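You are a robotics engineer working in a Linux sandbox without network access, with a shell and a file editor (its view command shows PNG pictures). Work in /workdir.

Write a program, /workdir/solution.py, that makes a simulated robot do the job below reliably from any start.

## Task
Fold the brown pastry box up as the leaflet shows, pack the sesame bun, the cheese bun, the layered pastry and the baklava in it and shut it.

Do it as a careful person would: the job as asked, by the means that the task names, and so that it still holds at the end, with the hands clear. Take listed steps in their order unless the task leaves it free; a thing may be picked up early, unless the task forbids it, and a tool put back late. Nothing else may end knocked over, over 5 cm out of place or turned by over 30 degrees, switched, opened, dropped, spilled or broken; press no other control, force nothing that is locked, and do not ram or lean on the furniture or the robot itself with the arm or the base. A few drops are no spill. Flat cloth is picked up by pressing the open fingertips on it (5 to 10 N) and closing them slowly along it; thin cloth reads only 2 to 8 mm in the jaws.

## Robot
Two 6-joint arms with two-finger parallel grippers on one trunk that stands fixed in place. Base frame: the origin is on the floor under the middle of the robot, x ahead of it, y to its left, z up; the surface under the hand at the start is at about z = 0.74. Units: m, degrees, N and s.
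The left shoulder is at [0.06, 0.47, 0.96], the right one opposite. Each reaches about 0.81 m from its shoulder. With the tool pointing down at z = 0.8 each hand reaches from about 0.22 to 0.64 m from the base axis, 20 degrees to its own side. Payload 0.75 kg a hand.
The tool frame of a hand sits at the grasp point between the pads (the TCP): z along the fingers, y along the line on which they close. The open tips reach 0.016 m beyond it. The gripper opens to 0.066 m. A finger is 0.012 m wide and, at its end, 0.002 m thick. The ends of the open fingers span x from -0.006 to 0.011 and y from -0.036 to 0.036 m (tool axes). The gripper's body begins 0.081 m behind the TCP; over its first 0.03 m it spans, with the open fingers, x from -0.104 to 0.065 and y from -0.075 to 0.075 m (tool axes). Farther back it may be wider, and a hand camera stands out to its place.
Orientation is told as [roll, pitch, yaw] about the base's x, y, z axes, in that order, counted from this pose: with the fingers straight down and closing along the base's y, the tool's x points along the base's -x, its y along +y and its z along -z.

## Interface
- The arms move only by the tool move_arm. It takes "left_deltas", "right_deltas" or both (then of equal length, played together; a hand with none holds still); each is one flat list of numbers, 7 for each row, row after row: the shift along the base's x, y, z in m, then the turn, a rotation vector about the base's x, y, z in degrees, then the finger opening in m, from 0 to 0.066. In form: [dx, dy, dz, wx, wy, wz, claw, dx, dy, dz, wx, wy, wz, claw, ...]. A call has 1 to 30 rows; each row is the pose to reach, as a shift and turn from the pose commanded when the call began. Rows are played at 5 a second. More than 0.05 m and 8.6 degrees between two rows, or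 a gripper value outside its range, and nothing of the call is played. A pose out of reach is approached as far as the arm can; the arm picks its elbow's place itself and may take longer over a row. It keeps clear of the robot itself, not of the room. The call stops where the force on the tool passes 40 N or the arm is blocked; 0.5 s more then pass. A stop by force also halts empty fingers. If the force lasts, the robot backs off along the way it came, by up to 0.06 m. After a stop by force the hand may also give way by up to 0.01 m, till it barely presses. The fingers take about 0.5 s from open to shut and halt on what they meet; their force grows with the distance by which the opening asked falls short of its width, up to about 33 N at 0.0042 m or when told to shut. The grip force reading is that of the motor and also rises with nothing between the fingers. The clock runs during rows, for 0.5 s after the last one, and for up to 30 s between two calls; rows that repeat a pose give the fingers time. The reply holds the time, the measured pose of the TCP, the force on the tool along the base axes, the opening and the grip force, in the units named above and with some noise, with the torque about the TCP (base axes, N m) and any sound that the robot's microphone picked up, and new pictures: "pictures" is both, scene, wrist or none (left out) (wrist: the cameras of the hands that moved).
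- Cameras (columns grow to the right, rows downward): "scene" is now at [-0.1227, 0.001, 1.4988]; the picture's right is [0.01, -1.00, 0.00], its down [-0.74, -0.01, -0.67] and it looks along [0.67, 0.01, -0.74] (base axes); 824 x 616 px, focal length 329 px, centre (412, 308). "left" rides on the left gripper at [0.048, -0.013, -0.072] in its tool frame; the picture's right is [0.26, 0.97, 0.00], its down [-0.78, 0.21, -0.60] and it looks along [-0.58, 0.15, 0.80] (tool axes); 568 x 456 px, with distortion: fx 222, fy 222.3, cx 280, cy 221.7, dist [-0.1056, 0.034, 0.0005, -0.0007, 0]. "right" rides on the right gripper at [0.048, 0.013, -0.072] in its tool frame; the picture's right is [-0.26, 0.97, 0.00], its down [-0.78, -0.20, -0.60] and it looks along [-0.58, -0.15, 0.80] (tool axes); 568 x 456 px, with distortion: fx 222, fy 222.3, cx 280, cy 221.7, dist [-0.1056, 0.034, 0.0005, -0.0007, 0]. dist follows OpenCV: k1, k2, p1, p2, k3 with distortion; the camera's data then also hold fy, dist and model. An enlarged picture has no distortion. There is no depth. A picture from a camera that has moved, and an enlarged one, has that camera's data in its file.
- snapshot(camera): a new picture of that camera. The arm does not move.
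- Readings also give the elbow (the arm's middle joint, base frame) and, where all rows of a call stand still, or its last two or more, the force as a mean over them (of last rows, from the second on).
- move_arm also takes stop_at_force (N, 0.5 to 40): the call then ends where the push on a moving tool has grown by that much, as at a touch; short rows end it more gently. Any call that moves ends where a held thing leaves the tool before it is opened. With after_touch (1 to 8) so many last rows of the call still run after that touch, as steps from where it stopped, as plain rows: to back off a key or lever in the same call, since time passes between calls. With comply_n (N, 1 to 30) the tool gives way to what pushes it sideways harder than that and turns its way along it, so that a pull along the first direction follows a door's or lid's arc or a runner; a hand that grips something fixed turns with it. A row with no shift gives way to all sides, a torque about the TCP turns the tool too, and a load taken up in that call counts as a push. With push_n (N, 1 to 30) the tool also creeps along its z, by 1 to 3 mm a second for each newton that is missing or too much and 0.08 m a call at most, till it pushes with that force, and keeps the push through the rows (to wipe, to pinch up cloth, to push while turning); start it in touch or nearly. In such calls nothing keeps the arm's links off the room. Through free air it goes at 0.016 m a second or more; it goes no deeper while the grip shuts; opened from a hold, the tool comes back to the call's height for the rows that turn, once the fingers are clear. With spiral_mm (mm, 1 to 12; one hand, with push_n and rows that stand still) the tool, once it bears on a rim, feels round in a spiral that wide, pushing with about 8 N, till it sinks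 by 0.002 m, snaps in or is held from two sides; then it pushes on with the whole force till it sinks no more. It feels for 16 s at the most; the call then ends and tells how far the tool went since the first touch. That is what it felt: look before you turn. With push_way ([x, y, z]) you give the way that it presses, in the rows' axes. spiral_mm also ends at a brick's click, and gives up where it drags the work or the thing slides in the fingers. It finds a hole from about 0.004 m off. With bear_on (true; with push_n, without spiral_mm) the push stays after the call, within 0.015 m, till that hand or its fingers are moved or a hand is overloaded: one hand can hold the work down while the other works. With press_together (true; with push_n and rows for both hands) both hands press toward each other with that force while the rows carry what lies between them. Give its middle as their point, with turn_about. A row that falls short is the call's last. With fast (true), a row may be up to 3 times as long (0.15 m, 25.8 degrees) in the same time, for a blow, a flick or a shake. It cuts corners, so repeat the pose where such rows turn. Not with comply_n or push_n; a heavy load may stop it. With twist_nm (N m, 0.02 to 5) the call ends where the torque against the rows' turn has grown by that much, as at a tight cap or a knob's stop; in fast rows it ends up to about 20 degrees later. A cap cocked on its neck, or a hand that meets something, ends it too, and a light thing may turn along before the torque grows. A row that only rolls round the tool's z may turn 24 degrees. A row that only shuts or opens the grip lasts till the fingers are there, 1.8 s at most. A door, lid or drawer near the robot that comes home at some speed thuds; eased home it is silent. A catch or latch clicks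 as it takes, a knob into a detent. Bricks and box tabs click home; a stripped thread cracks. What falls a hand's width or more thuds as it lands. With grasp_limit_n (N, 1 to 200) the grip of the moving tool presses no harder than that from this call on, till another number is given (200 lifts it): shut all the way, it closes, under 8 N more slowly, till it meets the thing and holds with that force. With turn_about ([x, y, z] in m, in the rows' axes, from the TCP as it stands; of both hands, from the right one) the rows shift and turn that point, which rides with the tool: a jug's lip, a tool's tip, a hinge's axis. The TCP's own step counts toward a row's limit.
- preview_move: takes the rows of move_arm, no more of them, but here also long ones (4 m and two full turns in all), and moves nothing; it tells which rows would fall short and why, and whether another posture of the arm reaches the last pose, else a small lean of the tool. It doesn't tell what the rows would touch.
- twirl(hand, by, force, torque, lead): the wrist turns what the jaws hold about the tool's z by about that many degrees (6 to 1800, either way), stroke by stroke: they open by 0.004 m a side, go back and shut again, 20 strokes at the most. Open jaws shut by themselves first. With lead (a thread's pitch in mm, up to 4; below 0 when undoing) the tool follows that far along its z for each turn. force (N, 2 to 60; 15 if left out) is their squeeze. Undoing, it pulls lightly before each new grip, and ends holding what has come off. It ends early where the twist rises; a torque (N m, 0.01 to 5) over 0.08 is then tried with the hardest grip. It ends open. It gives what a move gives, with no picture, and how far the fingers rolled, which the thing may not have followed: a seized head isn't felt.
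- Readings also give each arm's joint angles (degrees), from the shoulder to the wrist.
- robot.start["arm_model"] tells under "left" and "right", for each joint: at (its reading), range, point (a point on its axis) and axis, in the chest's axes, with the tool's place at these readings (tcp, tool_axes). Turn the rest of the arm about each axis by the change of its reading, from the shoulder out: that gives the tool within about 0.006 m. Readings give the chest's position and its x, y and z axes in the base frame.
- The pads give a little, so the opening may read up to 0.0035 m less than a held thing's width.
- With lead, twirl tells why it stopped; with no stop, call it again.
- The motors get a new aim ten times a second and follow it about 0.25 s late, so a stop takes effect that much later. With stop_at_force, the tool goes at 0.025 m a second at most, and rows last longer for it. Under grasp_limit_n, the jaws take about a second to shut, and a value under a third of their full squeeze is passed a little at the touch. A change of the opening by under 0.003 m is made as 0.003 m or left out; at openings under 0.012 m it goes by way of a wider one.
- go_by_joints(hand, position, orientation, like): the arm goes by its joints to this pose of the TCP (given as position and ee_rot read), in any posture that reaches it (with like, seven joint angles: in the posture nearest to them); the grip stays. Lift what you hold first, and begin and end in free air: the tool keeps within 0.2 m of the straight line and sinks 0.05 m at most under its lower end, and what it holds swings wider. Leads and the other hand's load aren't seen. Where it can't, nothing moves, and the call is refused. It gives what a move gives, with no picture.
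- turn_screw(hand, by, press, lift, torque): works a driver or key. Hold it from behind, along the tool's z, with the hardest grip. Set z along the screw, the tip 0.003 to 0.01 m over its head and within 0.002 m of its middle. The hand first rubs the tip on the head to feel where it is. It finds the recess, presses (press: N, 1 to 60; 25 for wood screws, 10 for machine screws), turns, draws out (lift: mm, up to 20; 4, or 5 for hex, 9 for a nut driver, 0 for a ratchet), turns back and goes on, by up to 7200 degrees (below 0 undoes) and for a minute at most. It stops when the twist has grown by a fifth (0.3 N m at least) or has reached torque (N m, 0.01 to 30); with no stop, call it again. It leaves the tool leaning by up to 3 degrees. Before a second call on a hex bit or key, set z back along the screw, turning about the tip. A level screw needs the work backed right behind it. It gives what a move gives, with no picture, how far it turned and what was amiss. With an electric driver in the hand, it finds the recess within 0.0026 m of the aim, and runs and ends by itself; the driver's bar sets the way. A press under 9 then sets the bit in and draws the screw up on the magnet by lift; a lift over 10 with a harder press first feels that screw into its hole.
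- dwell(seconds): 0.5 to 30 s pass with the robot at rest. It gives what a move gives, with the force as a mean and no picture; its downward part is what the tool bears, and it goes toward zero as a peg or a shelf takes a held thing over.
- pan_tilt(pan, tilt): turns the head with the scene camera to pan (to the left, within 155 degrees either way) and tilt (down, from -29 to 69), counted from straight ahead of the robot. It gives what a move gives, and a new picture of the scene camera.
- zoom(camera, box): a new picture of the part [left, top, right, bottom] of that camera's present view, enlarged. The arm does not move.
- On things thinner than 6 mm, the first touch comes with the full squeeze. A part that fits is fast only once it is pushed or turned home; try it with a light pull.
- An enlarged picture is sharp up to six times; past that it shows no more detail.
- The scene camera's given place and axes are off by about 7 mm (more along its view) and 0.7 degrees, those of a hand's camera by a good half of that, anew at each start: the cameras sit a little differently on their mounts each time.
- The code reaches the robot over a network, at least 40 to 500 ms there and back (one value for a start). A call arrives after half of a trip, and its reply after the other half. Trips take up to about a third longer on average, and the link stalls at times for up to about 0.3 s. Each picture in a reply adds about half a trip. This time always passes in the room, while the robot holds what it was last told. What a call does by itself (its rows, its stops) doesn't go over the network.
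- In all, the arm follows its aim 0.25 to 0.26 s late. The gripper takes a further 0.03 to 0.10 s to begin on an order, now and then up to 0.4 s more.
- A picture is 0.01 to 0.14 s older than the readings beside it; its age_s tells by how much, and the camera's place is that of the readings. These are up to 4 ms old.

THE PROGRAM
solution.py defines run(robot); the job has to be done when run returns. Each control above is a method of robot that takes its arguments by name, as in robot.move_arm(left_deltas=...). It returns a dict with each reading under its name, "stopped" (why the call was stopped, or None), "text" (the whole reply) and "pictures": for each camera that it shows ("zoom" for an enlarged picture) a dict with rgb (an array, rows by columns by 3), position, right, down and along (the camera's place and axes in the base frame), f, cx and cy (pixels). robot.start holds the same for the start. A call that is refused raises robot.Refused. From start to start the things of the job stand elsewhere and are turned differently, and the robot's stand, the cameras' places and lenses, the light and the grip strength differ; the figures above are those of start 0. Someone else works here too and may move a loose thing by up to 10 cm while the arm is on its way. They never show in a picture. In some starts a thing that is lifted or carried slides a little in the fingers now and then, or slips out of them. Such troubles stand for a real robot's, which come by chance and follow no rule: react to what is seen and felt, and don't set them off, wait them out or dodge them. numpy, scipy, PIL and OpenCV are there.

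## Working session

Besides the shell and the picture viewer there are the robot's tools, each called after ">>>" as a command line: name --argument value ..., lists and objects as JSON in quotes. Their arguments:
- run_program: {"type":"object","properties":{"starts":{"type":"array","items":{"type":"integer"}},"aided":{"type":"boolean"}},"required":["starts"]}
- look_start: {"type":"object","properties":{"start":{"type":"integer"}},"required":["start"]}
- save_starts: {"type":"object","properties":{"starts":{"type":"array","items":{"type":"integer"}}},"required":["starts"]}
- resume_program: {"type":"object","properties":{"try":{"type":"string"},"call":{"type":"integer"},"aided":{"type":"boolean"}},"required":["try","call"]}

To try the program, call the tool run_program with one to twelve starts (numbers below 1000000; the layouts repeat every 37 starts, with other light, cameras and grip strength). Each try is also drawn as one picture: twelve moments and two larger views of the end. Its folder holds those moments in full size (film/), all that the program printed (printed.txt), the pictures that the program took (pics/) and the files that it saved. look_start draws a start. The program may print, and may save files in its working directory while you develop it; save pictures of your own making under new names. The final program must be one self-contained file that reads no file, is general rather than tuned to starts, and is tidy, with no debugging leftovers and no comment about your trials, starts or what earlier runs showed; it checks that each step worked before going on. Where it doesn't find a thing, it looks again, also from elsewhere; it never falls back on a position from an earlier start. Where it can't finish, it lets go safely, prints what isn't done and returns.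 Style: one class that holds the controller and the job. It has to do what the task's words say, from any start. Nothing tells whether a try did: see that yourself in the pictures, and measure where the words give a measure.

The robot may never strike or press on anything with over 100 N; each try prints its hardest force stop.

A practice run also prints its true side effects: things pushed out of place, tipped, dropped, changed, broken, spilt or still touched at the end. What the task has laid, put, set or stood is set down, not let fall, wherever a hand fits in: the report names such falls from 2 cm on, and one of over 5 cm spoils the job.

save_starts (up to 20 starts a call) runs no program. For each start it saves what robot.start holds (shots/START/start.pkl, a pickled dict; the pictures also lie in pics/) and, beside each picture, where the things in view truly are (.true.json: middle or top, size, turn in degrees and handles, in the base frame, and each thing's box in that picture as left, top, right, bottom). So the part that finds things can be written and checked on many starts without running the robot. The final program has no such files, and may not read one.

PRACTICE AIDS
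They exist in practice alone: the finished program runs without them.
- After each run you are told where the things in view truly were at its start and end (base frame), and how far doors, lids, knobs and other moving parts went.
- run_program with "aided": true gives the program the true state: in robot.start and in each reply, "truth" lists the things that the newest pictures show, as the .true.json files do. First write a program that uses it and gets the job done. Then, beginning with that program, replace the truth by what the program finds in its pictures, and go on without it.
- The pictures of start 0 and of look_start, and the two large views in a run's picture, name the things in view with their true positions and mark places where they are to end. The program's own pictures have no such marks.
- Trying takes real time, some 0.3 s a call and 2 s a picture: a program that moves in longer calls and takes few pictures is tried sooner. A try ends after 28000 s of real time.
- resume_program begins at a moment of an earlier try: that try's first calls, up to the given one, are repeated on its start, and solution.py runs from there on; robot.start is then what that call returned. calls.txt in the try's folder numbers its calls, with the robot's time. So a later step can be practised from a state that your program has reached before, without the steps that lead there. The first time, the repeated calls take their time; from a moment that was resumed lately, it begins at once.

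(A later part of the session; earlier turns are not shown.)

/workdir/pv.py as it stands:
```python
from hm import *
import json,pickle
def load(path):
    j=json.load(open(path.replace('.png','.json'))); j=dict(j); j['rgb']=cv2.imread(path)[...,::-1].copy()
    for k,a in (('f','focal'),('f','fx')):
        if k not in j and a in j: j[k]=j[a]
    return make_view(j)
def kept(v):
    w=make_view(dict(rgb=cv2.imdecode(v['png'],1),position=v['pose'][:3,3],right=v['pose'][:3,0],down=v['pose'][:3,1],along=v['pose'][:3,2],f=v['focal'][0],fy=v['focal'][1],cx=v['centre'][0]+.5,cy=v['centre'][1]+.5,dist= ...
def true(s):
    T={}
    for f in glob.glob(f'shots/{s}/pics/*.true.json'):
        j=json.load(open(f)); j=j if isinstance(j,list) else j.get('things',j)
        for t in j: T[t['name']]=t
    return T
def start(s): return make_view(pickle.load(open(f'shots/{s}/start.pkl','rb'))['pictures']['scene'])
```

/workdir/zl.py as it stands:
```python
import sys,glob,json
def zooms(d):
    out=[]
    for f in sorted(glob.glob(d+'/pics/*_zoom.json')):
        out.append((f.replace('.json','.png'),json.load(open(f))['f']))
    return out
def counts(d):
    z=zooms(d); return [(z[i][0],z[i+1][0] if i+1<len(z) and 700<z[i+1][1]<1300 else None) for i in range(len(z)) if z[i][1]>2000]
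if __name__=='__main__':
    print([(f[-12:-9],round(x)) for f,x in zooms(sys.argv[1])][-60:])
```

```bash
cd /workdir && sed -n 380,700p src/d_job.py; cat src/dev.py; cat mk2.py; cat lg4.sh
```

```text
    # ------------------------------------------------------------ back wall and lid

    def rise(self):
        return self.folds[BACK] + self.folds[LID]

    def on_front_wall(self, tilt):
        """Jaws across the rolled wall, with the tray tipped about its back edge."""
        grip = self.tipped(vec(0, -0.088, 0.03), self.leaning(0, 0, 0, False), END_Y * Y, Y, tilt)
        return dict(grip, p=grip["p"] + min(tilt / 5000, 0.003) * Z)

    def crease_back_wall(self):
        """Tips the empty tray against the flat lid, so that the lid stands off the table afterwards."""
        self.questions = [lid_angles(0, 45)]
        self.bring_to(self.station((0.35, 0.335, 0.37), (0.15, 0.135, 0.17)), 0.02)
        self.grip_wall(**self.on_front_wall(0))
        self.move({LEFT: [self.on_front_wall(tilt) for tilt in range(5, 66, 5)]}, hold=8)
        self.expect_grip(0.004)
        self.move({LEFT: [self.on_front_wall(tilt) for tilt in (*range(60, 5, -5), 7, 4, 2, 0)]})
        self.release_wall()
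        self.folds[BACK] = 17
        self.check()

    def hold_front_wall(self):
        if not self.pressing(RIGHT):
            self.bring_to(self.station((0.35, 0.335, 0.37), (0.14, 0.13, 0.16)), 0.024)
            self.press_down(RIGHT, 0, -0.087, self.leaning(0, -47, -90), 16, 0.06, height=WALL + CARD)
            self.look()

    def behind_lid(self, rise, reach, lean):
        """A fingertip on the outer face of the lid, with the back wall as far up as it goes before the lid bends."""
        back = min(rise, np.interp(rise, (0, 20, 100), (0, 12, 90)))
        T = panel_poses(self.box, with_angles(self.folds, {BACK: back, LID: rise - back}))[LID]
        return dict(p=apply(T, vec(0, LID_START + reach, -CARD / 2)), R=self.leaning(0, lean, 0))

    def raise_lid(self):
        """Gets a finger under the lid and pushes it up until the back wall stands."""
        self.questions = [lid_angles(0, 100)]
        self.hold_front_wall()
        rest = np.clip(self.rise() - 5, 6, 30)
        start = self.behind_lid(rest, 0.245, 30)
        self.hover(LEFT, start["p"], start["R"], FULL_GAP, 1)
        stages = ((rest + 2, 0.215, 30), (rest + 14, 0.205, 30), (48, 0.195, 30), (58, 0.18, 25), (72, 0.165, 12),
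                  (86, 0.16, 0), (100, 0.16, 0), (115, 0.165, 0), (126, 0.165, 0))
        rising = [self.behind_lid(*stage) for stage in stages]
        self.move({LEFT: rising}, hold=12)
        self.move({LEFT: rising[:2:-1]})
        self.move({LEFT: dict(p=self.hands[LEFT].p - 0.085 * self.hands[LEFT].R[:, 2])})
        self.folds[[BACK, LID]] = 37, 15
        self.check(LEFT)

    def against(self, panel, angles, y, R, off=0.0):
        """The edges of both fingertips on the outer face of the lid or the flap."""
        T = panel_poses(self.box, with_angles(self.folds, angles))[panel]
        return dict(p=apply(T, vec(0, y, -CARD / 2 - off - TIP_HALF_WIDTH * abs(R[:, 0] @ T[:3, 2]))), R=R)

    def on_lid(self, back, lid, reach, lean=15, off=0.0):
        return self.against(LID, {BACK: back, LID: lid}, LID_START + reach, self.leaning(0, lean, 90), off)

    def get_behind_lid(self):
        """Brings the left hand behind the raised lid; gives its way from there, on which the back wall stands up first."""
        back, lid = self.folds[[BACK, LID]]
        start = self.on_lid(back, lid, 0.15, 60, 0.02)
        self.hover(LEFT, start["p"] - 0.075 * start["R"][:, 2], start["R"], 0.04)
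        stages = [(back, lid, 0.13, 60), (45, 25, 0.1, 50), (58, 28, 0.07, 40), (68, 28, 0.04, 32), (80, 30, 0.025, 25),
                  (90, 32, 0.025, 20), (90, 32, 0.025, 20), (90, 45, 0.03), (90, 52, 0.05), (90, 60, 0.09)]
        return [start] + [self.on_lid(*stage) for stage in stages if stage[0] >= back]

    def crease_lid(self):
        """Folds the lid well over the tray, so that it stays about upright afterwards."""
        self.questions = lid_angles(30, 115), angles_of(FLAP, -78, 30)
        self.hold_front_wall()
        path = self.get_behind_lid() + [self.on_lid(90, 65 if self.rise() < 60 else 73, 0.11)]
        self.move({LEFT: path}, step=0.02, hold=12)
        self.move({LEFT: path[::-1]})
        self.folds[[BACK, LID, FLAP]] = 44, 32, -48
        self.check(LEFT)

    def raise_back_wall(self):
        self.until(lambda: self.rise() > 10, self.crease_back_wall, 3, "the back wall does not take a crease")
        self.until(lambda: self.rise() > 42, self.raise_lid, 4, "the back wall does not come up")
        self.until(lambda: self.rise() > 68, self.crease_lid, 4, "the back wall does not stay up")

    def on_wing(self, e, angle, slant, back=0.0, lower=0.0):
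        """Jaws that straddle a wing from above, slanted away from the lid, with the lid lowered by some degrees."""
        c, s = cos_sin(slant)
        along, point = vec(-e * s, -c, 0), vec(e * (LID_X + np.interp(slant, (20, 45), (0.028, 0.035))), 0.285, 0)
        lid = {panel: self.folds[panel] * (1 - lower / self.rise()) for panel in (BACK, LID)}
        return self.on_panel(WING[e], {WING[e]: angle, **lid}, point - along * back, along, -e * Z)

    def fold_wing(self, e):
        """A first, steep grip folds the wing most of the way; only a slanted one can take it nearly flat.

        A lid that stands too steep for the arm's reach is bent back meanwhile.
        """
        self.questions = lid_angles(max(self.rise() - 30, 0), self.rise() + 20), angles_of(WING[e], -12, 114), angles_of(FLAP, -78, 30)
        self.hold_front_wall()
        rest, excess = self.folds[WING[e]], min(self.rise() - 74, 24) if self.rise() > 80 else 0
        slant, top, force = (20, 136, 20) if rest < 55 or e > 0 and self.rise() > 85 else (45, 162, 200)
        self.hover(LEFT, **self.on_wing(e, rest, slant, 0.042), gap=0.04 if rest < 55 else 0.03)
        self.move({LEFT: [self.on_wing(e, rest, slant), dict(gap=0.0)]}, step=0.02, hold=4, grasp_limit_n=force)
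        self.move({LEFT: [self.on_wing(e, rest + (top - rest) * share, slant, lower=2 * excess * share)
                          for share in np.linspace(0, 1, 18)[1:]]}, twist=8.2, hold=12)
        sprung = 0.555 * top
        back = [self.on_wing(e, sprung + (top - sprung) * share, slant, lower=excess * (1 + share)) for share in np.linspace(1, 0, 10)[1:]]
        self.move({LEFT: back + [dict(gap=0.016), {}, self.on_wing(e, sprung, slant, 0.045, excess)]}, twist=8.2)
        self.folds[WING[e]] = sprung
        self.folds[[BACK, LID]] *= 1 - excess / self.rise()
        self.check(LEFT)

    def fold_wings(self):
        for e in (-1, 1):
            self.until(lambda: self.folds[WING[e]] > 87, lambda: self.fold_wing(e), 7, "a wing does not stay folded")

    def on_flap(self, angle, back=0.0):
        """Jaws that straddle the flap from its edge; they lower the lid as they turn, to spare the wrist."""
        lowered = {panel: np.interp(angle, (60, 120), (self.folds[panel], low)) for panel, low in ((BACK, 28), (LID, 8))}
        return self.on_panel(FLAP, {FLAP: angle, **lowered}, vec(0, LID_END + 0.026 + back, 0), -Y, -Z)

    def bend_flap(self):
        self.questions = lid_angles(15, 95), angles_of(FLAP, -78, 114)
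        self.hold_front_wall()
        rest = min(self.folds[FLAP], 70)
        self.hover(LEFT, **self.on_flap(rest, 0.04), gap=0.04)
        self.move({LEFT: [self.on_flap(rest), dict(gap=0.0)]}, step=0.02, hold=4, grasp_limit_n=200)
        self.move({LEFT: [self.on_flap(angle) for angle in np.linspace(rest, 146, 24)[1:]]}, twist=8.2, hold=12)
        back = [self.on_flap(angle) for angle in np.linspace(146, 80, 9)[1:]]
        self.move({LEFT: back + [dict(gap=0.03), {}, self.on_flap(80, 0.04)]}, twist=8.2)
        self.folds[[FLAP, BACK]] = 82, 28
        self.check(LEFT)

    def fold_flap(self):
        self.until(lambda: self.folds[FLAP] > 70, self.bend_flap, 4, "the flap does not stay folded")
        self.park(RIGHT)

    # ------------------------------------------------------------ packing

    def lies_in_box(self, pastry):
        return np.abs(self.in_box(vec(*pastry.xy, TABLE))[:2]).max() < SIDE_X - 0.012 and pastry.lift < 0.018

    def view_from_above(self, middle):
        spot = vec(*middle[:2], TABLE + 0.14)
        self.travel({RIGHT: dict(p=spot, R=self.reaching(RIGHT, [spot], -90, (0, -15)), gap=FULL_GAP)}, hold=2)
        return self.hand_view(RIGHT)

    def count_pastries(self):
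        """Finds the pastries: first in and beside the box, then farther off, then with the right hand's camera."""
        def add(view, middle, span):
            for pastry in find_pastries(view, middle, span):
                same = [other for other in found if other.kind is pastry.kind or np.linalg.norm(other.xy - pastry.xy) < 0.035]
                if len(same) < 1 + (pastry.kind is BUN) and all(np.linalg.norm(other.xy - pastry.xy) > 0.035 for other in found):
                    found.append(pastry)

        found, areas = [], [(self.at(0, 0), 0.075), (vec(0.42, -0.22), 0.24), (vec(0.42, 0.05), 0.24), (vec(0.65, -0.2), 0.24)]
        for middle, span in areas:
            if len(found) < 4:
                add(self.area_view(middle, span), middle, span)
        for middle in (self.at(0, -0.02), self.at(0, -0.18), vec(0.3, -0.15), vec(0.3, -0.3), vec(0.48, -0.25)):
            if len(found) < 4:
                add(self.view_from_above(middle), middle, 0.09)
        if self.unfinished_carries and any(map(self.lies_in_box, found)):
            view = self.view_from_above(self.at(0, -0.02))
            found = [self.lies_in_box(pastry) and find_again(view, pastry) or pastry for pastry in found]
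        return found

    def free_place(self, pastry, packed):
        """The pastry's own place in the box or, if another has come to lie there, the roomiest one."""
        def room(xy):
            sizes = [(other.kind.width + pastry.kind.width, other.kind.length + pastry.kind.length) for other in packed]
            return min([(np.abs(self.in_box(vec(*other.xy, TABLE))[:2] - xy) - np.array(size) / 2).max()
                        for other, size in zip(packed, sizes)] + [0.008])

        own = [xy for kind, xy in PLACES_IN_BOX if kind is pastry.kind]
        limit = vec(0.057, 0.068) - vec(pastry.kind.width, pastry.kind.length) / 2
        grid = [limit * (x, y) for x in np.linspace(-1, 1, 9) for y in np.linspace(-1, 1, 13)]
        return max(own + grid, key=lambda xy: room(xy) - 0.05 * min(np.linalg.norm(xy - spot) for spot in own))

    def carry_path(self, pastry, place, R, swing, tip_by):
        """Waypoints from a grasp to the place in the box: low over the table, and high only over the wall."""
        start, end = vec(*pastry.xy, TABLE + 0.012 + pastry.lift), self.at(*place, 0.013 + 0.03 * abs(np.sin(np.radians(tip_by))))
        axis = unit(np.cross(Z, shoulder(RIGHT) - start))
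        near = np.abs(self.in_box(start)[:2]).max() < 0.16
        before = self.at(place[0] / 2, -0.15, 0.056 + 0.026 * near)
        path = [dict(p=start + up * Z, R=turn(tip_by * axis) @ turn(swing * Z) @ R) for up in (0, max(before[2] - start[2], 0.025))]
        path += [dict(p=before + (path[1]["p"] - before) * left, R=turn(tip_by * left * axis) @ turn(swing * left * Z) @ R)
                 for left in np.linspace(1, 0, 9)[1:]]
        return path + [dict(p=vec(*p[:2], TABLE + 0.082), R=R) for p in (before, end)] + [dict(p=end, R=R)]

    def plan_carry(self, pastry, place):
        """Of the ways that the arm can go, the one that tips the pastry and turns the joints least."""
        options, spot = [], self.at(*place, 0.013)
        for facing in (90, -90):
            for lean in (0, 8, 16, 24):
                R = self.reaching(RIGHT, [spot, spot + 0.07 * Z], facing, (0, -lean), 0.592)
                for swing in (pastry.yaw - yaw_of(self.box)) % 180 + np.arange(-360, 360, 180):
                    for tip_by in (0, 7, -7, 14, -14, 21, 28):
                        path = self.carry_path(pastry, place, R, swing, tip_by)
                        postures = [self.posture(RIGHT, row["p"], row["R"], 0.05) for row in path]
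                        if any(q is None for q in postures) or min(-row["R"][2, 2] for row in path) < cos_sin(33)[0]:
                            continue
                        angles = np.degrees(postures)
                        steps = np.abs(np.diff(angles, axis=0))
                        if steps.max() < 100 and angles[:, 4].min() > 12 and np.abs(angles[:, 5]).max() < 165 and all(
                                clear_of_platform(row["p"], row["R"]) and wrist_reach(RIGHT, row["p"], row["R"]) < 0.594 for row in path):
                            options.append((abs(tip_by) + steps.sum() / 100 + 12 * abs(R[2, 1]) + 5 * abs(R[2, 0]), R, swing, tip_by))
                            break
        if not options:
            raise Setback(f"the {pastry.kind.name} is out of reach")
        return min(options, key=lambda option: option[0])[1:]

    def look_down_on(self, pastry, grasp, height):
        """The pastry as the hand's camera sees it from above the grasp."""
        self.move({RIGHT: dict(p=grasp["p"] + height * Z, R=grasp["R"])}, hold=2)
        self.settle(RIGHT)
        seen = find_again(self.hand_view(RIGHT), pastry)
        if seen is None:
            raise Setback(f"the {pastry.kind.name} is no longer where it was")
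        return seen

    def pack_one(self, pastry, place):
        R, swing, tip_by = self.plan_carry(pastry, place)
        grasp = self.carry_path(pastry, place, R, swing, tip_by)[0]
        self.hover(RIGHT, grasp["p"] + 0.088 * Z, grasp["R"], FULL_GAP)
        for height in (0.075, 0.04):
            seen = self.look_down_on(pastry, grasp, height)
            pastry, swing = seen, swing + (seen.yaw - pastry.yaw + 90) % 180 - 90
            grasp, *path, end = self.carry_path(pastry, place, R, swing, tip_by)
        self.move({RIGHT: [dict(grasp, p=grasp["p"] + 0.035 * Z), grasp]}, step=0.012, hold=1)
        self.move({RIGHT: dict(gap=0.0)}, hold=6, grasp_limit_n=2.5)
        if self.gap(RIGHT) < 0.6 * pastry.kind.width:
            raise Setback(f"the jaws missed the {pastry.kind.name}")
        self.unfinished_carries += 1
        self.move({RIGHT: path}, carrying=True, hold=1)
        self.settle(RIGHT)
        if self.gap(RIGHT) < 0.5 * pastry.kind.width:
            raise Setback(f"the {pastry.kind.name} has slipped out")
        self.move({RIGHT: end}, step=0.015, hold=2, carrying=True)
        self.move({RIGHT: dict(gap=pastry.kind.width + 0.006)}, hold=2)
        self.unfinished_carries -= 1
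        self.move({RIGHT: dict(p=end["p"] + 0.08 * Z)}, step=0.02)

    def pack_next(self):
        """Packs the next pastry in the task's order: the redder bun has the sesame."""
        self.check(LEFT, RIGHT)
        self.bring_to(self.station((0.35, 0.33, 0.36), (0.1, 0.08, 0.115)), 0.01)
        pastries = self.count_pastries()
        self.packed = [pastry for pastry in pastries if self.lies_in_box(pastry)]
        waiting = [pastry for pastry in pastries if not self.lies_in_box(pastry)]
        if waiting:
            pastry = min(waiting, key=lambda p: (-p.kind.width, -p.redness))
            self.pack_one(pastry, self.free_place(pastry, self.packed))
        elif len(pastries) < 4:
            raise Setback("a pastry is not in sight")

    def pack(self):
        self.questions = [lid_angles(max(self.rise() - 12, 0), self.rise() + 12)]
        self.until(lambda: len(self.packed) == 4, self.pack_next, 14, "not all four pastries are in the box")

    # ------------------------------------------------------------ shutting

    def before_flap(self, lid, angle, reach=0.034, off=0.0):
        return self.against(FLAP, {BACK: 90, LID: lid, FLAP: angle}, LID_END + reach, self.leaning(0, -50, -90), off)

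    def close_lid(self):
        """The left hand stands the back wall up and lowers the lid; the right one stops the tray, then tucks the flap in."""
        self.questions = [lid_angles(15, 186)]
        self.bring_to(self.station((0.35, 0.33, 0.36), (0.1, 0.08, 0.115)), 0.02)
        self.hover(RIGHT, self.at(0, -0.108, 0.03), self.leaning(0, -50, -90), 0.05, watch=True)
        self.move({RIGHT: dict(p=self.at(0, -0.0975, 0.03))}, hold=1)
        self.move({LEFT: self.get_behind_lid() + [self.on_lid(90, 68, 0.12)]}, step=0.02, hold=1)
        self.expect_lid_to_yield()
        self.settle(LEFT)
        self.move({LEFT: {}}, hold=1)
        self.folds[[BACK, LID]] = 85, 73
        self.look(lid_angles(140, 172))
        self.move({RIGHT: [dict(p=self.at(0, -0.115, 0.035)), dict(p=self.at(0, -0.125, 0.08)), self.before_flap(68, 78, off=0.008)]},
                  step=0.02, hold=1)
        self.settle(RIGHT)
        self.move({RIGHT: [self.before_flap(68, angle) for angle in (80, 90, 100, 110, 120)]}, step=0.008, hold=1)
        self.move({LEFT: [self.on_lid(90, angle, 0.12) for angle in (72, 76, 80)],
                   RIGHT: [self.before_flap(72, 120), self.before_flap(76, 120, 0.027)]}, step=0.005, hold=1)
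        self.move({RIGHT: [dict(p=self.at(0, -0.11, 0.075)), dict(p=self.at(0, -0.15, 0.12))]})
        self.move({LEFT: [self.on_lid(90, angle, 0.15) for angle in (85, 90)]}, step=0.005, hold=2)
        self.expect_lid_to_yield()
        self.move({LEFT: [self.on_lid(90, 91, 0.15), dict(push=-5 * Z), dict(push=-10 * Z)]}, step=0.005, hold=6)
        self.move({LEFT: [dict(push=NONE), self.on_lid(90, 82, 0.15)]}, step=0.003, hold=2)
        self.folds[[BACK, LID, FLAP]] = 90, 91, 90
        self.check(LEFT, RIGHT)

    def expect_lid_to_yield(self):
        if self.miss(LEFT)[2] > 0.012:
            raise Setback("the lid has landed on a wall")

    def shut(self):
        self.until(lambda: self.rise() > 175, self.close_lid, 5, "the lid does not stay shut")

    # ------------------------------------------------------------ the job

    def get_ready(self):
        self.until(lambda: self.room is not None, self.calibrate, 5, "the flat box could not be measured")

    def steps(self):
        return (("finding the box", self.get_ready), ("raising the sides", self.raise_sides), ("folding the ears in", self.fold_ears),
                ("building the front wall", self.build_front_wall), ("raising the back wall", self.raise_back_wall),
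                ("folding the wings", self.fold_wings), ("folding the flap", self.fold_flap),
                ("packing the pastries", self.pack), ("shutting the lid", self.shut))

    def run(self):
        steps = self.steps()
        for k, (_, step) in enumerate(steps):
            try:
                step()
            except Setback as setback:
                self.let_go()
                print(f"Stopped, as {setback}. Not done: {', '.join(name for name, _ in steps[k:])}.")
                return
        print("The box is folded, packed and shut.")


def run(robot):
    PastryBoxJob(robot).run()


# ======================= DEV ONLY
import pickle, base64, builtins, sys, traceback, time
np.set_printoptions(precision=1,suppress=True,linewidth=220)
def print(*a):
    with open('log.txt','a') as f: builtins.print(*a,file=f)
TN={'front wall':FRONT,'wall top':TOP,'inner wall':INNER,'back wall':BACK,'lid':LID,'lid flap':FLAP,'right side':7,'left side':8,'right lid wing':9,'left lid wing':10,'right front ear':11,'right back ear':12,'left front ear':13,'left back ear':14}
SN=['B','fw','top','in','bw','lid','flap','S+','S-','W+','W-','E+f','E+b','E-f','E-b']
class Dev(PastryBoxJob):
    def __init__(s,robot):
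        s.n=0; s.T={}; s.quiet=False
        if STATE:
            import zlib; d=pickle.loads(zlib.decompress(base64.b64decode(STATE))); s.unfinished_carries=0; s.edge=.22; s.rolls=0; s.cast=0.; s.taken=[]; s.__dict__.update(d); s.robot=robot; s.reading={**s.reading,**robot.start}
        else: super().__init__(robot)
        s.note(robot.start)
    def mark(s,name):
        d={k:v for k,v in s.__dict__.items() if k not in('robot',)}
        d['reading']={k:v for k,v in s.reading.items() if k not in('pictures','truth')}; d['head']={**s.head,'rgb':np.zeros_like(s.head['rgb'])[:,:,:3]}
        import zlib
        open('state_%s.txt'%name,'w').write('%d %s'%(s.n,base64.b64encode(zlib.compress(pickle.dumps(d))).decode())); print('=====',name,'call',s.n,'t',s.reading['t'])
    def note(s,r):
        for t in r.get('truth') or []:
            o=s.T.get(t['name'])
            if o and not t['name'].startswith('brown') and 'centre' in t and np.linalg.norm(np.array(t['centre'])-o['centre'])>.0025: print('MOVED',t['name'],'[%d..%d]'%(o['n'],s.n),(np.array(t['centre'])-o['centre'])*1e3)
            s.T[t['name'].replace('brown pastry box ','')]={**t,'n':s.n}
    def call(s,control,**kw):
        s.n+=1; r=super().call(control,**kw); s.note(r)
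        snd=[l for l in r['text'].split('\n') if 'sound' in l.lower() or 'click' in l.lower()]
        if snd: print('SOUND',snd)
        if r.get('stopped') or 'short' in r['text']: print('STOPPED',r.get('stopped'),[l for l in r['text'].split('\n') if 'short' in l])
        return r
    def move(s,paths,**kw):
        try: return super().move(paths,**kw)
        finally:
            fr=sys._getframe(1)
            if not s.quiet and s.box is not None and fr.f_code.co_name not in('park','lift','calibrate','travel'): s.show('%s:%d'%(fr.f_code.co_name,fr.f_lineno),paths)
    def show(s,tag,hs=MIRROR):
        for h in hs:
            A=s.box[:3,:3]; print(f'[{s.n}]',tag,h[0],'B',s.in_box(s.tip(h))*1000,'err',s.miss(h)@A*1000,'F',np.array(s.reading[h+'_ft_force'])@A,'g %.1f'%(s.gap(h)*1000),'q',np.round(np.degrees(s.joints(h))).astype(int))
    def truth(s,tag='',fit=None):
        b=s.T.get('brown pastry box',{}); yaw=turn_between(s.box[:3,:3],np.eye(3))[2]
        print('  >',tag,'[%d]'%s.n,'true',b.get('centre'),b.get('yaw'),'tilt',b.get('tilt'),'est-true',(s.box[:2,3]-b['centre'][:2])*1000 if b else s.box[:2,3]*1000,'%.1f'%yaw,'q %.2f'%fit.quality if fit else '',
          ' '.join('%s=%.*f%s%s'%(SN[i],int(i in (1,2,3)),s.T[k]['now'],'' if s.T[k]['n']>=s.n-2 else '?','' if s.T[k]['now']==s.folds[i] else '/%.0f'%s.folds[i]) for k,i in TN.items() if k in s.T and (abs(s.T[k]['now'])>0.9 or abs(s.folds[i])>.9)))
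    def settle(s,h):
        p=s.hands[h].sent[0]; super().settle(h); d=(s.hands[h].sent[0]-p)*1e3
        if np.linalg.norm(d)>3: print('SETTLE',h,d)
    def true_fold(s,i): return s.T[[k for k in TN if TN[k]==i][0]]['now']
    def cheat(s):
        for k,i in TN.items():
            if k in s.T: s.folds[i]=s.T[k]['now']
    def look(s,*a,**kw):
        if sys._getframe(1).f_code.co_name in('check','bring_to','take_stock'): s.area_view(vec(.42,-.2),.2)
        fit=super().look(*a,**kw); s.truth('look:'+sys._getframe(1).f_code.co_name,fit); return fit
    def peek(s,tag=''):
        v=s.box_view(); s.cheat()
        b=s.T.get('brown pastry box',{})
        fit=fit_box([v],s.box,s.folds,(0.02,0.02,1e-4,.01,.01,5),reaches=(30,20,12,8,5,3,3))
        if fit.quality>.5: s.box=flat_pose(*fit.pose[:2,3],turn_between(fit.pose[:3,:3],np.eye(3))[2])
        s.truth(tag,fit)
    def glance(s,tag=''):
        s.box_view(); s.truth(tag)
    def measure_shot(s,view,fit):
        print('shot',view.camera,'q %.2f hits %d'%(fit.quality,fit.hits),None if view.q is None else np.round(np.degrees(view.q))); return PastryBoxJob.measure_shot(view,fit)
    def solve_calibration(s,shots):
        s.sol=None; r=super().solve_calibration(shots); s.sol=(r.cost,np.sqrt(np.diag(np.linalg.inv(r.jac.T@r.jac))),np.linalg.norm(r.fun[30:].reshape(-1,6),axis=1)); return r
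    def count_pastries(s):
        f=super().count_pastries()
        print('  pastries',[(p.kind.name[:3],'%.2f'%p.match,'r%.2f'%p.redness,'l%.0f'%(p.lift*1e3),s.near(p)) for p in f]); return f
    def look_down_on(s,*a):
        p=super().look_down_on(*a); print('  down',p.kind.name,'%.2f'%p.match,'lift %.3f'%p.lift,s.near(p)); return p
    def near(s,p):
        c=[(np.linalg.norm(p.xy-t['centre'][:2]),k,t) for k,t in s.T.items() if k in('sesame bun','cheese bun','layered pastry','baklava')]
        if not c: return np.round(s.in_box(vec(*p.xy,TABLE))[:2]*1000)
        _,k,t=min(c,key=lambda x:x[0]); return '%s %s dyaw %.0f B%s'%(k[:3],(p.xy-t['centre'][:2])*1000,(p.yaw-t['yaw']+90)%180-90,s.in_box(np.array(t['centre']))*1000)
    def plan_carry(s,*a):
        r=super().plan_carry(*a); print('  carry',a[0].kind.name,a[1]*1000,'swing %.0f tip %d'%r[1:],'tool',r[0][:,2]*100); return r
    def bring_to(s,goal,*a):
        print('  bring_to',goal*(1000,1000,1),'from',place_of(s.box)*(1000,1000,1)); super().bring_to(goal,*a)
    def calibrate(s):
        super().calibrate(); print('cal cost %.1f'%s.sol[0],s.sol[2])
        for h in MIRROR: print(h,np.degrees(s.joint_offset[h]),s.mount[h]*[1e3,1e3,1e3,1,1,1])
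        print('scene',s.mount[SCENE]*[1e3,1e3,1e3,1,1,1]); s.truth('cal'); print('edge %.3f'%s.edge)
def run(robot):
    b=Dev(robot)
    try: experiment(b)
    except Exception: print(traceback.format_exc())
def close_up(b,hand,pt,half,name):
    v=b.hand_view(hand); c=np.clip(project(v,pt[None])[0],half+1,np.array([567,455])-half)
    r=b.call('zoom',camera=hand,box=[int(c[0]-half),int(c[1]-half*.8),int(c[0]+half),int(c[1]+half*.8)])
    cv2.imwrite(name,(255*(r['pictures']['zoom']['rgb'][::-1,::-1,2::-1]/255)**.5).astype(np.uint8))
import sys,glob
# mk2.py EXP [RUN STAGE]
parts=sorted(glob.glob('src/[a-z]_*.py'))+['src/dev.py','ex/%s.py'%sys.argv[1]]; st='None'
if len(sys.argv)>2:
    d='runs/'+sys.argv[2]; n,b=open('%s/state_%s.txt'%(d,sys.argv[3])).read().split(); st=repr(b); print('resume',d,'call',n)
open('solution.py','w').write(''.join(open(p).read() for p in parts)+'STATE=%s\n'%st)
grep -v "confirm_box\|hold_floor\|bring_to\|press_down" runs/$1/log.txt | cut -c1-235 | sed 's/bw=.*//; s/true .*tilt//' | head -${2:-60}
```

```bash
cd /workdir && diff src_v099/d_job.py src/d_job.py; cat ex/r24g.py; cat t63.py; sh lg4.sh 110_start24 70
```

```text
287,295c287,289
<     def inner_wall_is_creased(self):
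<         return self.folds[TOP] + self.folds[INNER] > 65
< 
<     def roll_pose(self, front, over, lean, reach):
<         """One fingertip on the inner wall near its end, the other behind the front wall.
< 
<         A straight inner wall takes the front wall along; with a creased one, the other finger has to stand it up.
<         """
<         top, creased = min(0.8 * over, 90), self.inner_wall_is_creased()
---
>     def roll_pose(self, front, over, lean, reach=0.038, lowest=None):
>         """One fingertip on the inner wall, the other on the front wall or else wide open, at a height that keeps it off the table."""
>         top, (c, s) = min(0.8 * over, 90), cos_sin(front)
297,302c291,302
<         p, (c, s) = apply(panel_poses(np.eye(4), folds)[INNER], vec(0, -0.152 - reach, -CARD / 2)), cos_sin(over)
<         slack = 0.001 if creased else np.interp(over, (135, 165), (0.008, 0.001))
<         lowest = 0.012 if creased or front > 88 else 0.034
<         gap = (p[1] + END_Y + CARD / 2 + slack) / cos_sin(lean)[0] if front > 88 and over > 80 else max(1.6 * (p[2] - lowest), 0.012)
<         push = (self.way(0, 1) if creased else self.way(0, c, -s)) * np.interp(over, (20, 60, 140, 165), (0, 4, 4, 0))
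<         return dict(p=self.at(*p), R=self.across_front(lean, np.interp(lean, (0, 30), (-32, 0))), gap=min(gap, 0.064), push=push)
---
>         p = apply(panel_poses(np.eye(4), folds)[INNER], vec(0, -0.152 - reach, -CARD / 2))
>         if lowest is None:
>             gap = (CARD / 2 + (p[1] + END_Y) * s + (p[2] - CARD / 2) * c) / cos_sin(front + lean)[1]
>         else:
>             gap = max(1.6 * (p[2] - lowest), 0.012)
>         inward = np.interp(over, (20, 75, 125, 155), (0, 7, 7, 0)) * np.interp(front, (50, 88), (0.2, 1))
>         return dict(p=self.at(*p), R=self.across_front(lean, np.interp(lean, (0, 30), (-32, 0))), gap=min(gap, 0.064),
>                     push=self.way(0, inward, -np.interp(over, (20, 60, 125, 165), (0, 3, 3, 0))))
> 
>     def braced(self, path):
>         """The right hand's path, while the left one keeps the floor from giving way to it."""
>         return {RIGHT: path, LEFT: [dict(push=vec(*-row["push"][:2] / 2, self.hands[LEFT].push[2])) for row in path]}
305,312c305,317
<         """Gives the angle by which the inner wall is rolled over afterwards."""
<         front, creased = self.folds[FRONT] - np.interp(self.folds[FRONT], (20, 55), (12, 0)), self.inner_wall_is_creased()
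<         fronts = np.r_[np.arange(front, 84, 8), 88]
<         overs = 160 - fronts if creased else np.full(len(fronts), max(self.folds[TOP] + self.folds[INNER] - 12, 12))
<         reaches = np.full(len(fronts), 0.045) if creased else np.interp(fronts - front, (0, 16), (0.046, 0.042))
<         path = [self.roll_pose(angle, over, 40 if creased else 35, reach) for angle, over, reach in zip(fronts, overs, reaches)]
<         self.hover(RIGHT, path[0]["p"] + self.way(0, -0.022, 0.005 * creased), path[0]["R"], path[0]["gap"], 1)
<         self.move({RIGHT: path}, step=0.015)
---
>         """A straight inner wall takes the front wall along; with a creased one, the other finger has to stand it up.
> 
>         Gives the angle by which the inner wall is rolled over afterwards.
>         """
>         front, over = self.folds[FRONT] - np.interp(self.folds[FRONT], (20, 55), (12, 0)), self.folds[TOP] + self.folds[INNER]
>         if over < 25:
>             path = [self.roll_pose(angle, 12, 35, np.interp(angle - front, (0, 24), (0.046, 0.04)), 0.034)
>                     for angle in (*np.arange(front, 84, 8), 88)]
>         else:
>             path = [self.roll_pose(*angles, 40, lowest=0.012) for angles in ((front, min(over, 160 - front)), (54, 106))]
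>             path += [self.roll_pose(angle, 160 - angle, 40) for angle in (54, 54, 62, 70, 78, 84, 89)]
>         self.hover(RIGHT, path[0]["p"] + self.way(0, -0.022, 0.005 * (over >= 25)), path[0]["R"], path[0]["gap"], 1)
>         self.move(self.braced(path), step=0.015)
315c320
<         return overs[-1]
---
>         return 12 if over < 25 else 71
322,323c327,328
<         stages = ((35, 35, 0.043), (55, 34, 0.043), (75, 32, 0.043), (90, 26, 0.042), (105, 18, 0.042), (120, 10, 0.042),
<                   (135, 5, 0.042), (150, 2, 0.042), (160, 0, 0.041), (170, 0, 0.038), (180, 0, 0.034))
---
>         stages = ((35, 35, 0.039, 0.012), (55, 34, 0.038, 0.012), (75, 32), (90, 26), (105, 18), (120, 10), (135, 5, 0.039),
>                   (150, 2, 0.04), (160, 0, 0.04), (170, 0), (180, 0, 0.034))
325c330
<         self.move({RIGHT: path}, step=0.01, twist=6, grasp_limit_n=200)
---
>         self.move(self.braced(path), step=0.01, twist=6, grasp_limit_n=200)
def experiment(b):
    for h in MIRROR: b.settle(h)
    b.box=flat_pose(.35,.145,0); b.folds[[FRONT,TOP,INNER]]=F0
    sprung = front_angles(range(15, 76, 3), [(top, inner) for top in (5, 30, 55) for inner in range(5, 80, 10)])
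    b.look(sprung if F0[1] else front_angles(np.arange(0,60,1.5),((0,0),(5,5))))
    old=b.stand_front_wall_up
    def up():
        r=old(); b.hand_view(RIGHT); b.truth('up'); return r
    b.stand_front_wall_up=up
    for _ in range(2):
        if b.clicks<2:
            try: b.work_on_front_wall()
            except Setback as e: print('SETBACK',e); b.let_go(); b.take_stock()
    b.glance('end'); print('DONE',b.clicks)
import glob,re
pat=re.compile(r'\[(\d+)\] (\w+):(\d+) (\w) B \[(.*?)\] err \[(.*?)\] F \[(.*?)\] g (\S+) q')
for f in sorted(glob.glob('runs/08[2-9]*/log.txt')+glob.glob('runs/09*/log.txt')):
    out=[]; on=False; L=open(f).read().split('\n')
    for i,l in enumerate(L):
        m=pat.match(l)
        if l.startswith('SOUND'): out.append('*'*l.count('click'))
        elif m and (m[2] in("roll_inner_wall","draw_down","seat_tabs","leave_front_wall") or m[2]=='grip_wall' and 'draw_down' in ' '.join(L[i+1:i+3])):
            B=m[5].split(); e=m[6].split()
            if float(m[8])>40 and m[2]!='seat_tabs': out.append('|'); continue
            out.append('seat' if m[2]=='seat_tabs' else '%s%s%s(%.0f,%.0f)'%(m[4],m[2][0],m[8],float(e[1]),float(B[2])))
        elif 'look:check' in l and out and out[-1] in('|','seat'):
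            t=re.search(r'top=([\d.]+)',l); n=re.search(r' in=([\d.]+)',l)
            if t and n: out.append('<%s %s>'%(t[1][:2],n[1][:3]))
    if out: print(f[5:-8].replace('start',''),' '.join(out)[:200])
  > look:experiment [163]  0 est-true [-0.6 -1.7] -0.6 q 0.85 fw=-0.0/20 in=0.0/-2 
[166] hover:1092 l B [-1.  26.5 19.7] err [-0.8  0.3  0.5] F [-0.5 -0.3  1.5] g 0.7 q [ 31  30 111  41  42  92]
[170] hover:1092 r B [  -2.5 -217.2   24.3] err [-2.5 -0.2 -0.7] F [-1.1 -0.6  2.6] g 11.5 q [ 43  34 108  67  26 -14]
[171] stand_front_wall_up:1395 r B [  4.2 -89.2 101.5] err [ 4.2 -2.3 -0. ] F [-2.3 -5.1  2.7] g 64.1 q [52 37 85 40 32 25]
[171] stand_front_wall_up:1395 l B [-1.  30.4  4.3] err [-0.9  4.2 -0.9] F [-0.5  1.4 21.8] g 0.7 q [ 31  32 111  42  41  90]
  > up [172]  0 est-true [-2.6 -5.9] -0.6  fw=86.8/20 top=7.3/0 in=6.3/-2 
STOPPED stopped in row 20 (right hand): the held thing left the tool; the commanded pose is now the measured one []
[174] roll_inner_wall:1408 r B [  1.5 -74.7  27.1] err [1.5 7.8 6.6] F [ 5.  11.  -2.6] g 17.3 q [ 71  58  55 -34  58  88]
[174] roll_inner_wall:1408 l B [-1.8 28.6  4.3] err [-1.7  2.4 -0.8] F [ 1.   0.3 12.5] g 0.4 q [ 31  32 112  42  40  90]
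[175] roll_inner_wall:1409 r B [  1.2 -74.9  27. ] err [1.2 7.6 6.5] F [-3.3 -7.4  4.9] g 16.9 q [ 71  59  53 -33  60  87]
[176] leave_front_wall:1429 r B [  1.2 -81.4  29.6] err [1.2 2.1 3.1] F [ 1.9  4.8 -1.4] g 49.7 q [ 71  59  53 -33  60  86]
SETTLE left [ 3.5 -2.8  6.5]
  > look:check [181]  0 est-true [ 0.1 -0.2] -0.4 q 0.85 fw=50.9?/49 top=52.1?/40 in=45.5?/62 
[184] hover:1092 l B [-2.9 24.  19.9] err [-2.6 -1.9  0.7] F [1.  0.4 0.8] g 0.0 q [ 31  29 112  42  42  91]
[188] hover:1092 r B [  -0.3 -114.7   72.6] err [-0.3 -0.4  0.1] F [0.8 0.3 1.6] g 64.1 q [49 38 94 63 27 -1]
[189] stand_front_wall_up:1395 r B [ -4.8 -52.6  70.5] err [-4.8 -1.6 -2.6] F [ -5.8 -13.6   6.7] g 56.2 q [54 46 78 48 29 19]
[189] stand_front_wall_up:1395 l B [-4.4 25.5  3.9] err [-4.1 -0.4 -1.2] F [-0.7  4.2 21.6] g 0.0 q [ 31  32 112  43  40  89]
  > up [190]  0 est-true [ 0.4 -0.2] -0.4  fw=90.5/49 top=52.3/40 in=45.6/62 
STOPPED stopped in row 16 (right hand): the held thing left the tool; the commanded pose is now the measured one []
[192] roll_inner_wall:1408 r B [  4.2 -81.8  23.9] err [4.2 0.7 3.4] F [ 3.1  7.  -4.5] g 11.5 q [ 71  59  54 -33  59  87]
[192] roll_inner_wall:1408 l B [-3.5 27.1  4.3] err [-3.2  1.2 -0.9] F [-2.5  1.5 16.7] g 0.0 q [ 31  31 112  43  40  89]
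[193] roll_inner_wall:1409 r B [  4.1 -84.2  23.7] err [ 4.1 -1.7  3.2] F [ -4.  -13.    7.3] g 8.3 q [ 71  60  52 -33  60  86]
[194] roll_inner_wall:1412 r B [  3.3 -88.4  23.6] err [-0.8 -0.  -0.2] F [1.  4.5 0.2] g 10.1 q [ 70  59  54 -33  59  86]
[195] draw_down:1420 r B [  3.3 -88.4  23.6] err [-0.8 -0.1 -0.2] F [1.4 5.  0.7] g 10.1 q [ 70  59  54 -33  59  86]
[196] draw_down:1420 r B [  3.4 -88.9  23.6] err [-0.7 -0.5 -0.2] F [2.5 7.3 0.5] g 8.6 q [ 70  59  54 -33  59  86]
SOUND ['heard: click, click']
[197] draw_down:1423 r B [  3.8 -88.3  16.1] err [-0.2  0.1  3.1] F [-1.6 -1.7 20.3] g 9.0 q [ 71  60  54 -34  58  87]
[198] leave_front_wall:1429 r B [  2.7 -88.2  15.5] err [-1.4 -0.9 -3.5] F [-0.6  0.6 -1.6] g 49.7 q [ 71  60  53 -33  59  86]
SETTLE left [ 3.3 -2.   5.9]
  > look:check [203]  0 est-true [0.3 0.2] 0.1 q 0.81 fw=89.6?/85 top=79.9?/85 in=99.2?/103 
  > end [204]  0 est-true [0.3 0.2] 0.1  fw=89.6?/85 top=79.9?/85 in=99.2?/103 
DONE 2
```

```bash
cd /workdir && grep -n "bring_to\|STOPPED\|Starting\|=====\|look:check" runs/100_start31/log.txt | cut -c1-260 | head -50; cat runs/099_start31/printed.txt | head -20
```

```text
1:===== s0 call 0 t 0.0
23:===== s1 call 19 t 70.5
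24:  bring_to [330. 170.   0.] from [284.5  45.7  21.7]
34:  > look:bring_to [32] true [0.316, 0.155, 0.742] 7.0 tilt 0 est-true [ 7.1 -5.9] 6.2 q 1.00 
44:  > look:bring_to [45] true [0.326, 0.175, 0.742] 1.0 tilt 0 est-true [ 8.1 -6. ] 1.0 q 0.99 
67:  > look:check [70] true [0.325, 0.175, 0.742] 2.0 tilt 0 est-true [ 7.7 -5.8] 1.9 q 0.94 S+=92?/93 E+f=-41?/-41 E+b=-41/-41
68:  bring_to [385. 175.   0.] from [332.7 169.2   1.9]
74:  > look:bring_to [80] true [0.373, 0.181, 0.742] 0.0 tilt 0 est-true [ 8.6 -6.5] -0.7 q 0.88 S+=90?/93 E+f=-14?/-41 E+b=-41/-41
86:  > look:check [103] true [0.37, 0.18, 0.741] -1.0 tilt 0 est-true [10.2 -6.2] -1.7 q 0.74 bw=3/0 lid=-1/0 S+=89?/93 S-=20?/19 W-=1/0 E+f=-18?/-41 E+b=-41/-41 E-b=0/-1
87:  bring_to [385. 175.   0.] from [380.2 173.8  -1.7]
93:STOPPED None ["left hand out of reach, approached as far as the arm can: row 1 (row 1: the arm would meet the robot's body; short by 0.004 m and 0.0 degrees)"]
103:  > look:check [119] true [0.372, 0.18, 0.741] -1.0 tilt 0 est-true [10.2 -2.9] -2.1 q 0.73 bw=3/0 lid=-2/0 S+=89?/93 S-=20?/4 W-=1/0 E+f=-17?/-41 E+b=-41/-41 E-b=0/-3
104:  bring_to [385. 175.   0.] from [382.2 177.1  -2.1]
118:  > look:check [142] true [0.374, 0.184, 0.741] -2.0 tilt 0 est-true [10.2 -6.1] -3.0 q 0.74 bw=4/0 lid=-1/0 S+=90?/93 S-=19?/18 W-=1/0 E+f=-18?/-41 E+b=-41/-41 E-b=0/-2
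119:  bring_to [385. 175.   0.] from [384.2 177.9  -3. ]
127:  > look:bring_to [152] true [0.373, 0.182, 0.743] -2.0 tilt 1 est-true [11.  -3.3] -2.4 q 0.79 bw=3/0 lid=-2/0 S+=89?/93 S-=19?/18 W-=1/0 E+f=-19?/-41 E+b=-41/-41 E-b=0/-2
133:  > look:bring_to [162] true [0.372, 0.18, 0.743] -1.0 tilt 1 est-true [10.8 -4.5] -1.4 q 0.87 bw=3/0 lid=-2/0 S+=89?/93 S-=19?/18 W-=1/0 E+f=-18?/-41 E+b=-41/-41 E-b=0/-2
139:STOPPED None ["left hand out of reach, approached as far as the arm can: row 2 (row 2: the arm would meet the robot's body; short by 0.008 m and 0.0 degrees)"]
149:  > look:check [178] true [0.374, 0.181, 0.741] -2.0 tilt 0 est-true [10.4 -2.8] -2.7 q 0.73 bw=3/0 lid=-2/0 S+=89?/93 S-=19?/16 W-=1/0 E+f=-16?/-41 E+b=-41/-41 E-f=0?/1 E-b=0/-5
150:  bring_to [385. 175.   0.] from [384.4 178.2  -2.7]
156:  > look:bring_to [188] true [0.371, 0.178, 0.742] -1.0 tilt 0 est-true [10.6 -4.4] -1.9 q 0.77 bw=3/0 lid=-2/0 S+=89?/93 S-=19?/16 W-=1/0 E+f=-19?/-41 E+b=-41/-41 E-f=0?/1 E-b=0/-5
162:STOPPED None ["left hand out of reach, approached as far as the arm can: row 1 (row 1: the arm would meet the robot's body; short by 0.004 m and 0.0 degrees)"]
172:  > look:check [204] true [0.375, 0.177, 0.741] -2.0 tilt 0 est-true [10.4 -2.4] -3.2 q 0.76 bw=3/0 lid=-2/0 S+=89?/93 S-=20?/16 W-=1/0 E+f=-17?/-41 E+b=-41/-41 E-f=0?/1 E-b=0/-4
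173:  bring_to [385. 175.   0.] from [385.4 174.6  -3.2]
179:  > look:bring_to [214] true [0.372, 0.179, 0.743] -1.0 tilt 1 est-true [10.7 -4. ] -1.7 q 0.77 bw=3/0 lid=-2/0 S+=89?/93 S-=20?/16 W-=1/0 E+f=-18?/-41 E+b=-41/-41 E-f=0?/1 E-b=0/-4
185:STOPPED None ["left hand out of reach, approached as far as the arm can: row 1 (row 1: the arm would meet the robot's body; short by 0.005 m and 0.0 degrees)"]
195:  > look:check [230] true [0.376, 0.177, 0.742] -2.0 tilt 0 est-true [10.1 -2.6] -3.4 q 0.76 bw=3/0 lid=-2/0 S+=89?/93 S-=20?/16 W-=1/0 E+f=-16?/-41 E+b=-41/-41 E-f=0?/1 E-b=0/-4
196:  bring_to [385. 175.   0.] from [386.1 174.4  -3.4]
202:  > look:bring_to [240] true [0.374, 0.184, 0.742] -1.0 tilt 0 est-true [ 9.5 -3.1] -1.6 q 0.77 bw=3/0 lid=-2/0 S+=89?/93 S-=20?/16 W-=1/0 E+f=-15?/-41 E+b=-41/-41 E-f=0?/1 E-b=0/-4
208:STOPPED None ["left hand out of reach, approached as far as the arm can: row 1 (row 1: the arm would meet the robot's body; short by 0.004 m and 0.0 degrees)"]
218:  > look:check [256] true [0.376, 0.183, 0.741] -2.0 tilt 0 est-true [ 9.6 -2.7] -2.8 q 0.77 bw=3/0 lid=-2/0 S+=89?/93 S-=20?/16 W-=1/0 E+f=-16?/-41 E+b=-41/-41 E-f=0?/1 E-b=0/-4
219:  bring_to [385. 175.   0.] from [385.6 180.3  -2.8]
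226:  > look:bring_to [266] true [0.373, 0.183, 0.742] -1.0 tilt 0 est-true [ 9.6 -4.8] -1.8 q 0.79 bw=3/0 lid=-2/0 S+=89?/93 S-=20?/16 W-=1/0 E+f=-18?/-41 E+b=-41/-41 E-f=0?/1 E-b=0/-4
232:STOPPED None ["left hand out of reach, approached as far as the arm can: row 2 (row 2: the arm would meet the robot's body; short by 0.008 m and 0.0 degrees)"]
242:  > look:check [282] true [0.376, 0.183, 0.742] -2.0 tilt 0 est-true [10.2 -2.7] -2.8 q 0.77 bw=3/0 lid=-2/0 S+=89?/93 S-=20?/16 W-=1/0 E+f=-15?/-41 E+b=-41/-41 E-f=0?/1 E-b=0/-4
Stopped, as a side does not stay up. Not done: raising the sides, folding the ears in, building the front wall, raising the back wall, folding the wings, folding the flap, packing the pastries, shutting the lid.
```

```bash
cd /workdir && grep -l "robot's body" runs/0[7-9]*/log.txt runs/1*/log.txt 2>/dev/null; for f in $(grep -l "robot's body" runs/0[7-9]*/log.txt runs/1*/log.txt 2>/dev/null); do echo $f; grep -A1 "robot's body" $f | cut -c1-230 | head -4; done | head -50; grep -c "robot's body" runs/099_start*/calls.txt | head -12; head -c 600 runs/099_start31/calls.txt
```

```text
runs/070_start12/log.txt
runs/070_start16/log.txt
runs/100_start31/log.txt
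runs/070_start12/log.txt
STOPPED None ["left hand out of reach, approached as far as the arm can: row 2 (row 2: the arm would meet the robot's body; short by 0.003 m and 0.0 degrees)"]
Traceback (most recent call last):
runs/070_start16/log.txt
STOPPED None ["left hand out of reach, approached as far as the arm can: row 2 (row 2: the arm would meet the robot's body; short by 0.003 m and 0.0 degrees)"]
Traceback (most recent call last):
runs/100_start31/log.txt
STOPPED None ["left hand out of reach, approached as far as the arm can: row 1 (row 1: the arm would meet the robot's body; short by 0.004 m and 0.0 degrees)"]
[111] pry:1254 l B [-146.4    6.2   19.2] err [-10.9   1.2  13.7] F [0.5 0.3 1.1] g 65.9 q [ 60  21 124 -20  34 158]
--
STOPPED None ["left hand out of reach, approached as far as the arm can: row 2 (row 2: the arm would meet the robot's body; short by 0.008 m and 0.0 degrees)"]
runs/099_start20/calls.txt:0
runs/099_start21/calls.txt:0
runs/099_start22/calls.txt:0
runs/099_start23/calls.txt:0
runs/099_start24/calls.txt:0
runs/099_start25/calls.txt:0
runs/099_start26/calls.txt:0
runs/099_start27/calls.txt:0
runs/099_start28/calls.txt:0
runs/099_start29/calls.txt:0
runs/099_start30/calls.txt:0
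runs/099_start31/calls.txt:0
1 4.5 s move_arm
2 5.7 s pan_tilt
3 8.4 s zoom
4 13.2 s move_arm
5 17.2 s move_arm
6 21.4 s move_arm
7 25.1 s move_arm
8 29.5 s move_arm
9 34.6 s move_arm
10 39.9 s move_arm
11 40.1 s zoom
12 44.8 s move_arm
13 48.2 s move_arm
14 52.4 s move_arm
15 56.8 s move_arm
16 60.9 s move_arm
17 64.5 s move_arm
18 69.8 s move_arm
19 70.0 s zoom
20 73.8 s move_arm
21 74.0 s zoom
22 75.5 s move_arm
23 77.2 s move_arm
24 78.1 s move_arm
25 82.1 s move_arm
26 82.3 s zoom
27 83.8 s move_arm
28 85.5 s move_arm
29 87.7 s move_arm
30 89.3 s move_arm
31 89.5 s zoom
32 91.2 s move_arm
33 91.4 s zoom
34 92.9 s mov
```

```bash
cd /workdir && cat t70.py; cat t64.py | head -40; ls -la t64.pkl; ls shots | tr '\n' ' '
```

```text
from pv import *
S=pickle.load(open('t69.pkl','rb'))
def st(log,thr,pc):
    y=yellowness(log); h=log[...,1]-log[...,0]
    return np.percentile(np.where(y>thr,h,-1),pc)
for thr,pc in((.2,98.5),(.3,98.5),(.35,98.5),(.4,98.5),(.3,99),(.35,99.2)):
  for raw in (0,1):
    o=''
    for tag in('pan','box','hand'):
        a=np.array([(s[2]==3,st(s[3]+raw*s[4],thr,pc)) for s in S if s[1]==tag],float); o+='  %s other %s bak %s'%(tag,np.sort(a[a[:,0]==0,1])[-2:].round(3).tolist(),np.sort(a[a[:,0]==1,1])[:2].round(3).tolist())
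    print(thr,pc,'raw' if raw else 'wb ',o)
# redness order of the two buns
for tag in ('pan',):
    r={}
    for s in S:
        if s[1]==tag and s[2]<2: r.setdefault(s[0],[]).append(np.mean(s[3]@vec(1,-1,0)))
    print(sorted(round(float(a-b),2) for a,b in r.values())[:5])
# dataset of pastry views
from pv import *
from zl import *
import zlib,base64,os,re
D=[]
for d in sorted(glob.glob('runs/08[29]_*')+glob.glob('runs/09[0-8]_*')+glob.glob('runs/100_*')):
    if not os.path.exists(d+'/state_s7.txt') or not os.path.exists(d+'/state_s0.txt'): continue
    st=pickle.loads(zlib.decompress(base64.b64decode(open(d+'/state_s7.txt').read().split()[1])))
    C=counts(d)
    if not C or C[0][1] is None: continue
    T=st['T']
    if 'baklava' not in T: continue
    b=T['brown pastry box']; off=st['box'][:2,3]-b['centre'][:2]
    D.append(dict(d=d,C=C,mount=st['mount'],box=st['box'],off=off,T={k:T[k] for k in('sesame bun','cheese bun','layered pastry','baklava','pastry pan')},jo=st['joint_offset']))
pickle.dump(D,open('t64.pkl','wb'))
def lv(f,e):
    v=load(f); v.pose=v.told@nudge(e['mount'][SCENE]); return v
g=np.arange(-.012,.012,.002)
for e in D:
    v=lv(e['C'][0][1],e); w=lv(e['C'][0][0],e)
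    def y(v,xy,h): 
        t=top_view(v,v.log,xy[0]+g,xy[1]+g,h); return np.median(yellowness(t))
    pan=y(v,e['T']['pastry pan']['centre'][:2]+e['off'],.003); card=y(w,(.35,.1),.003)
    lay=e['T']['layered pastry']; F=fit_pastry(v,LAYERED,vec(*(lay['centre'][:2]+e['off']),lay['yaw'],0))
    print(e['d'][5:],len(e['C']),'pan %.2f card %.2f diff %.2f  laytop %.2f match %.2f'%(pan,card,card-pan,y(v,F.xy,.03),F.match))
-rw-r--r-- 1 agent agent 99119 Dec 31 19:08 t64.pkl
0 1 10 11 12 13 14 15 16 17 18 19 2 3 4 5 6 7 8 9 
```

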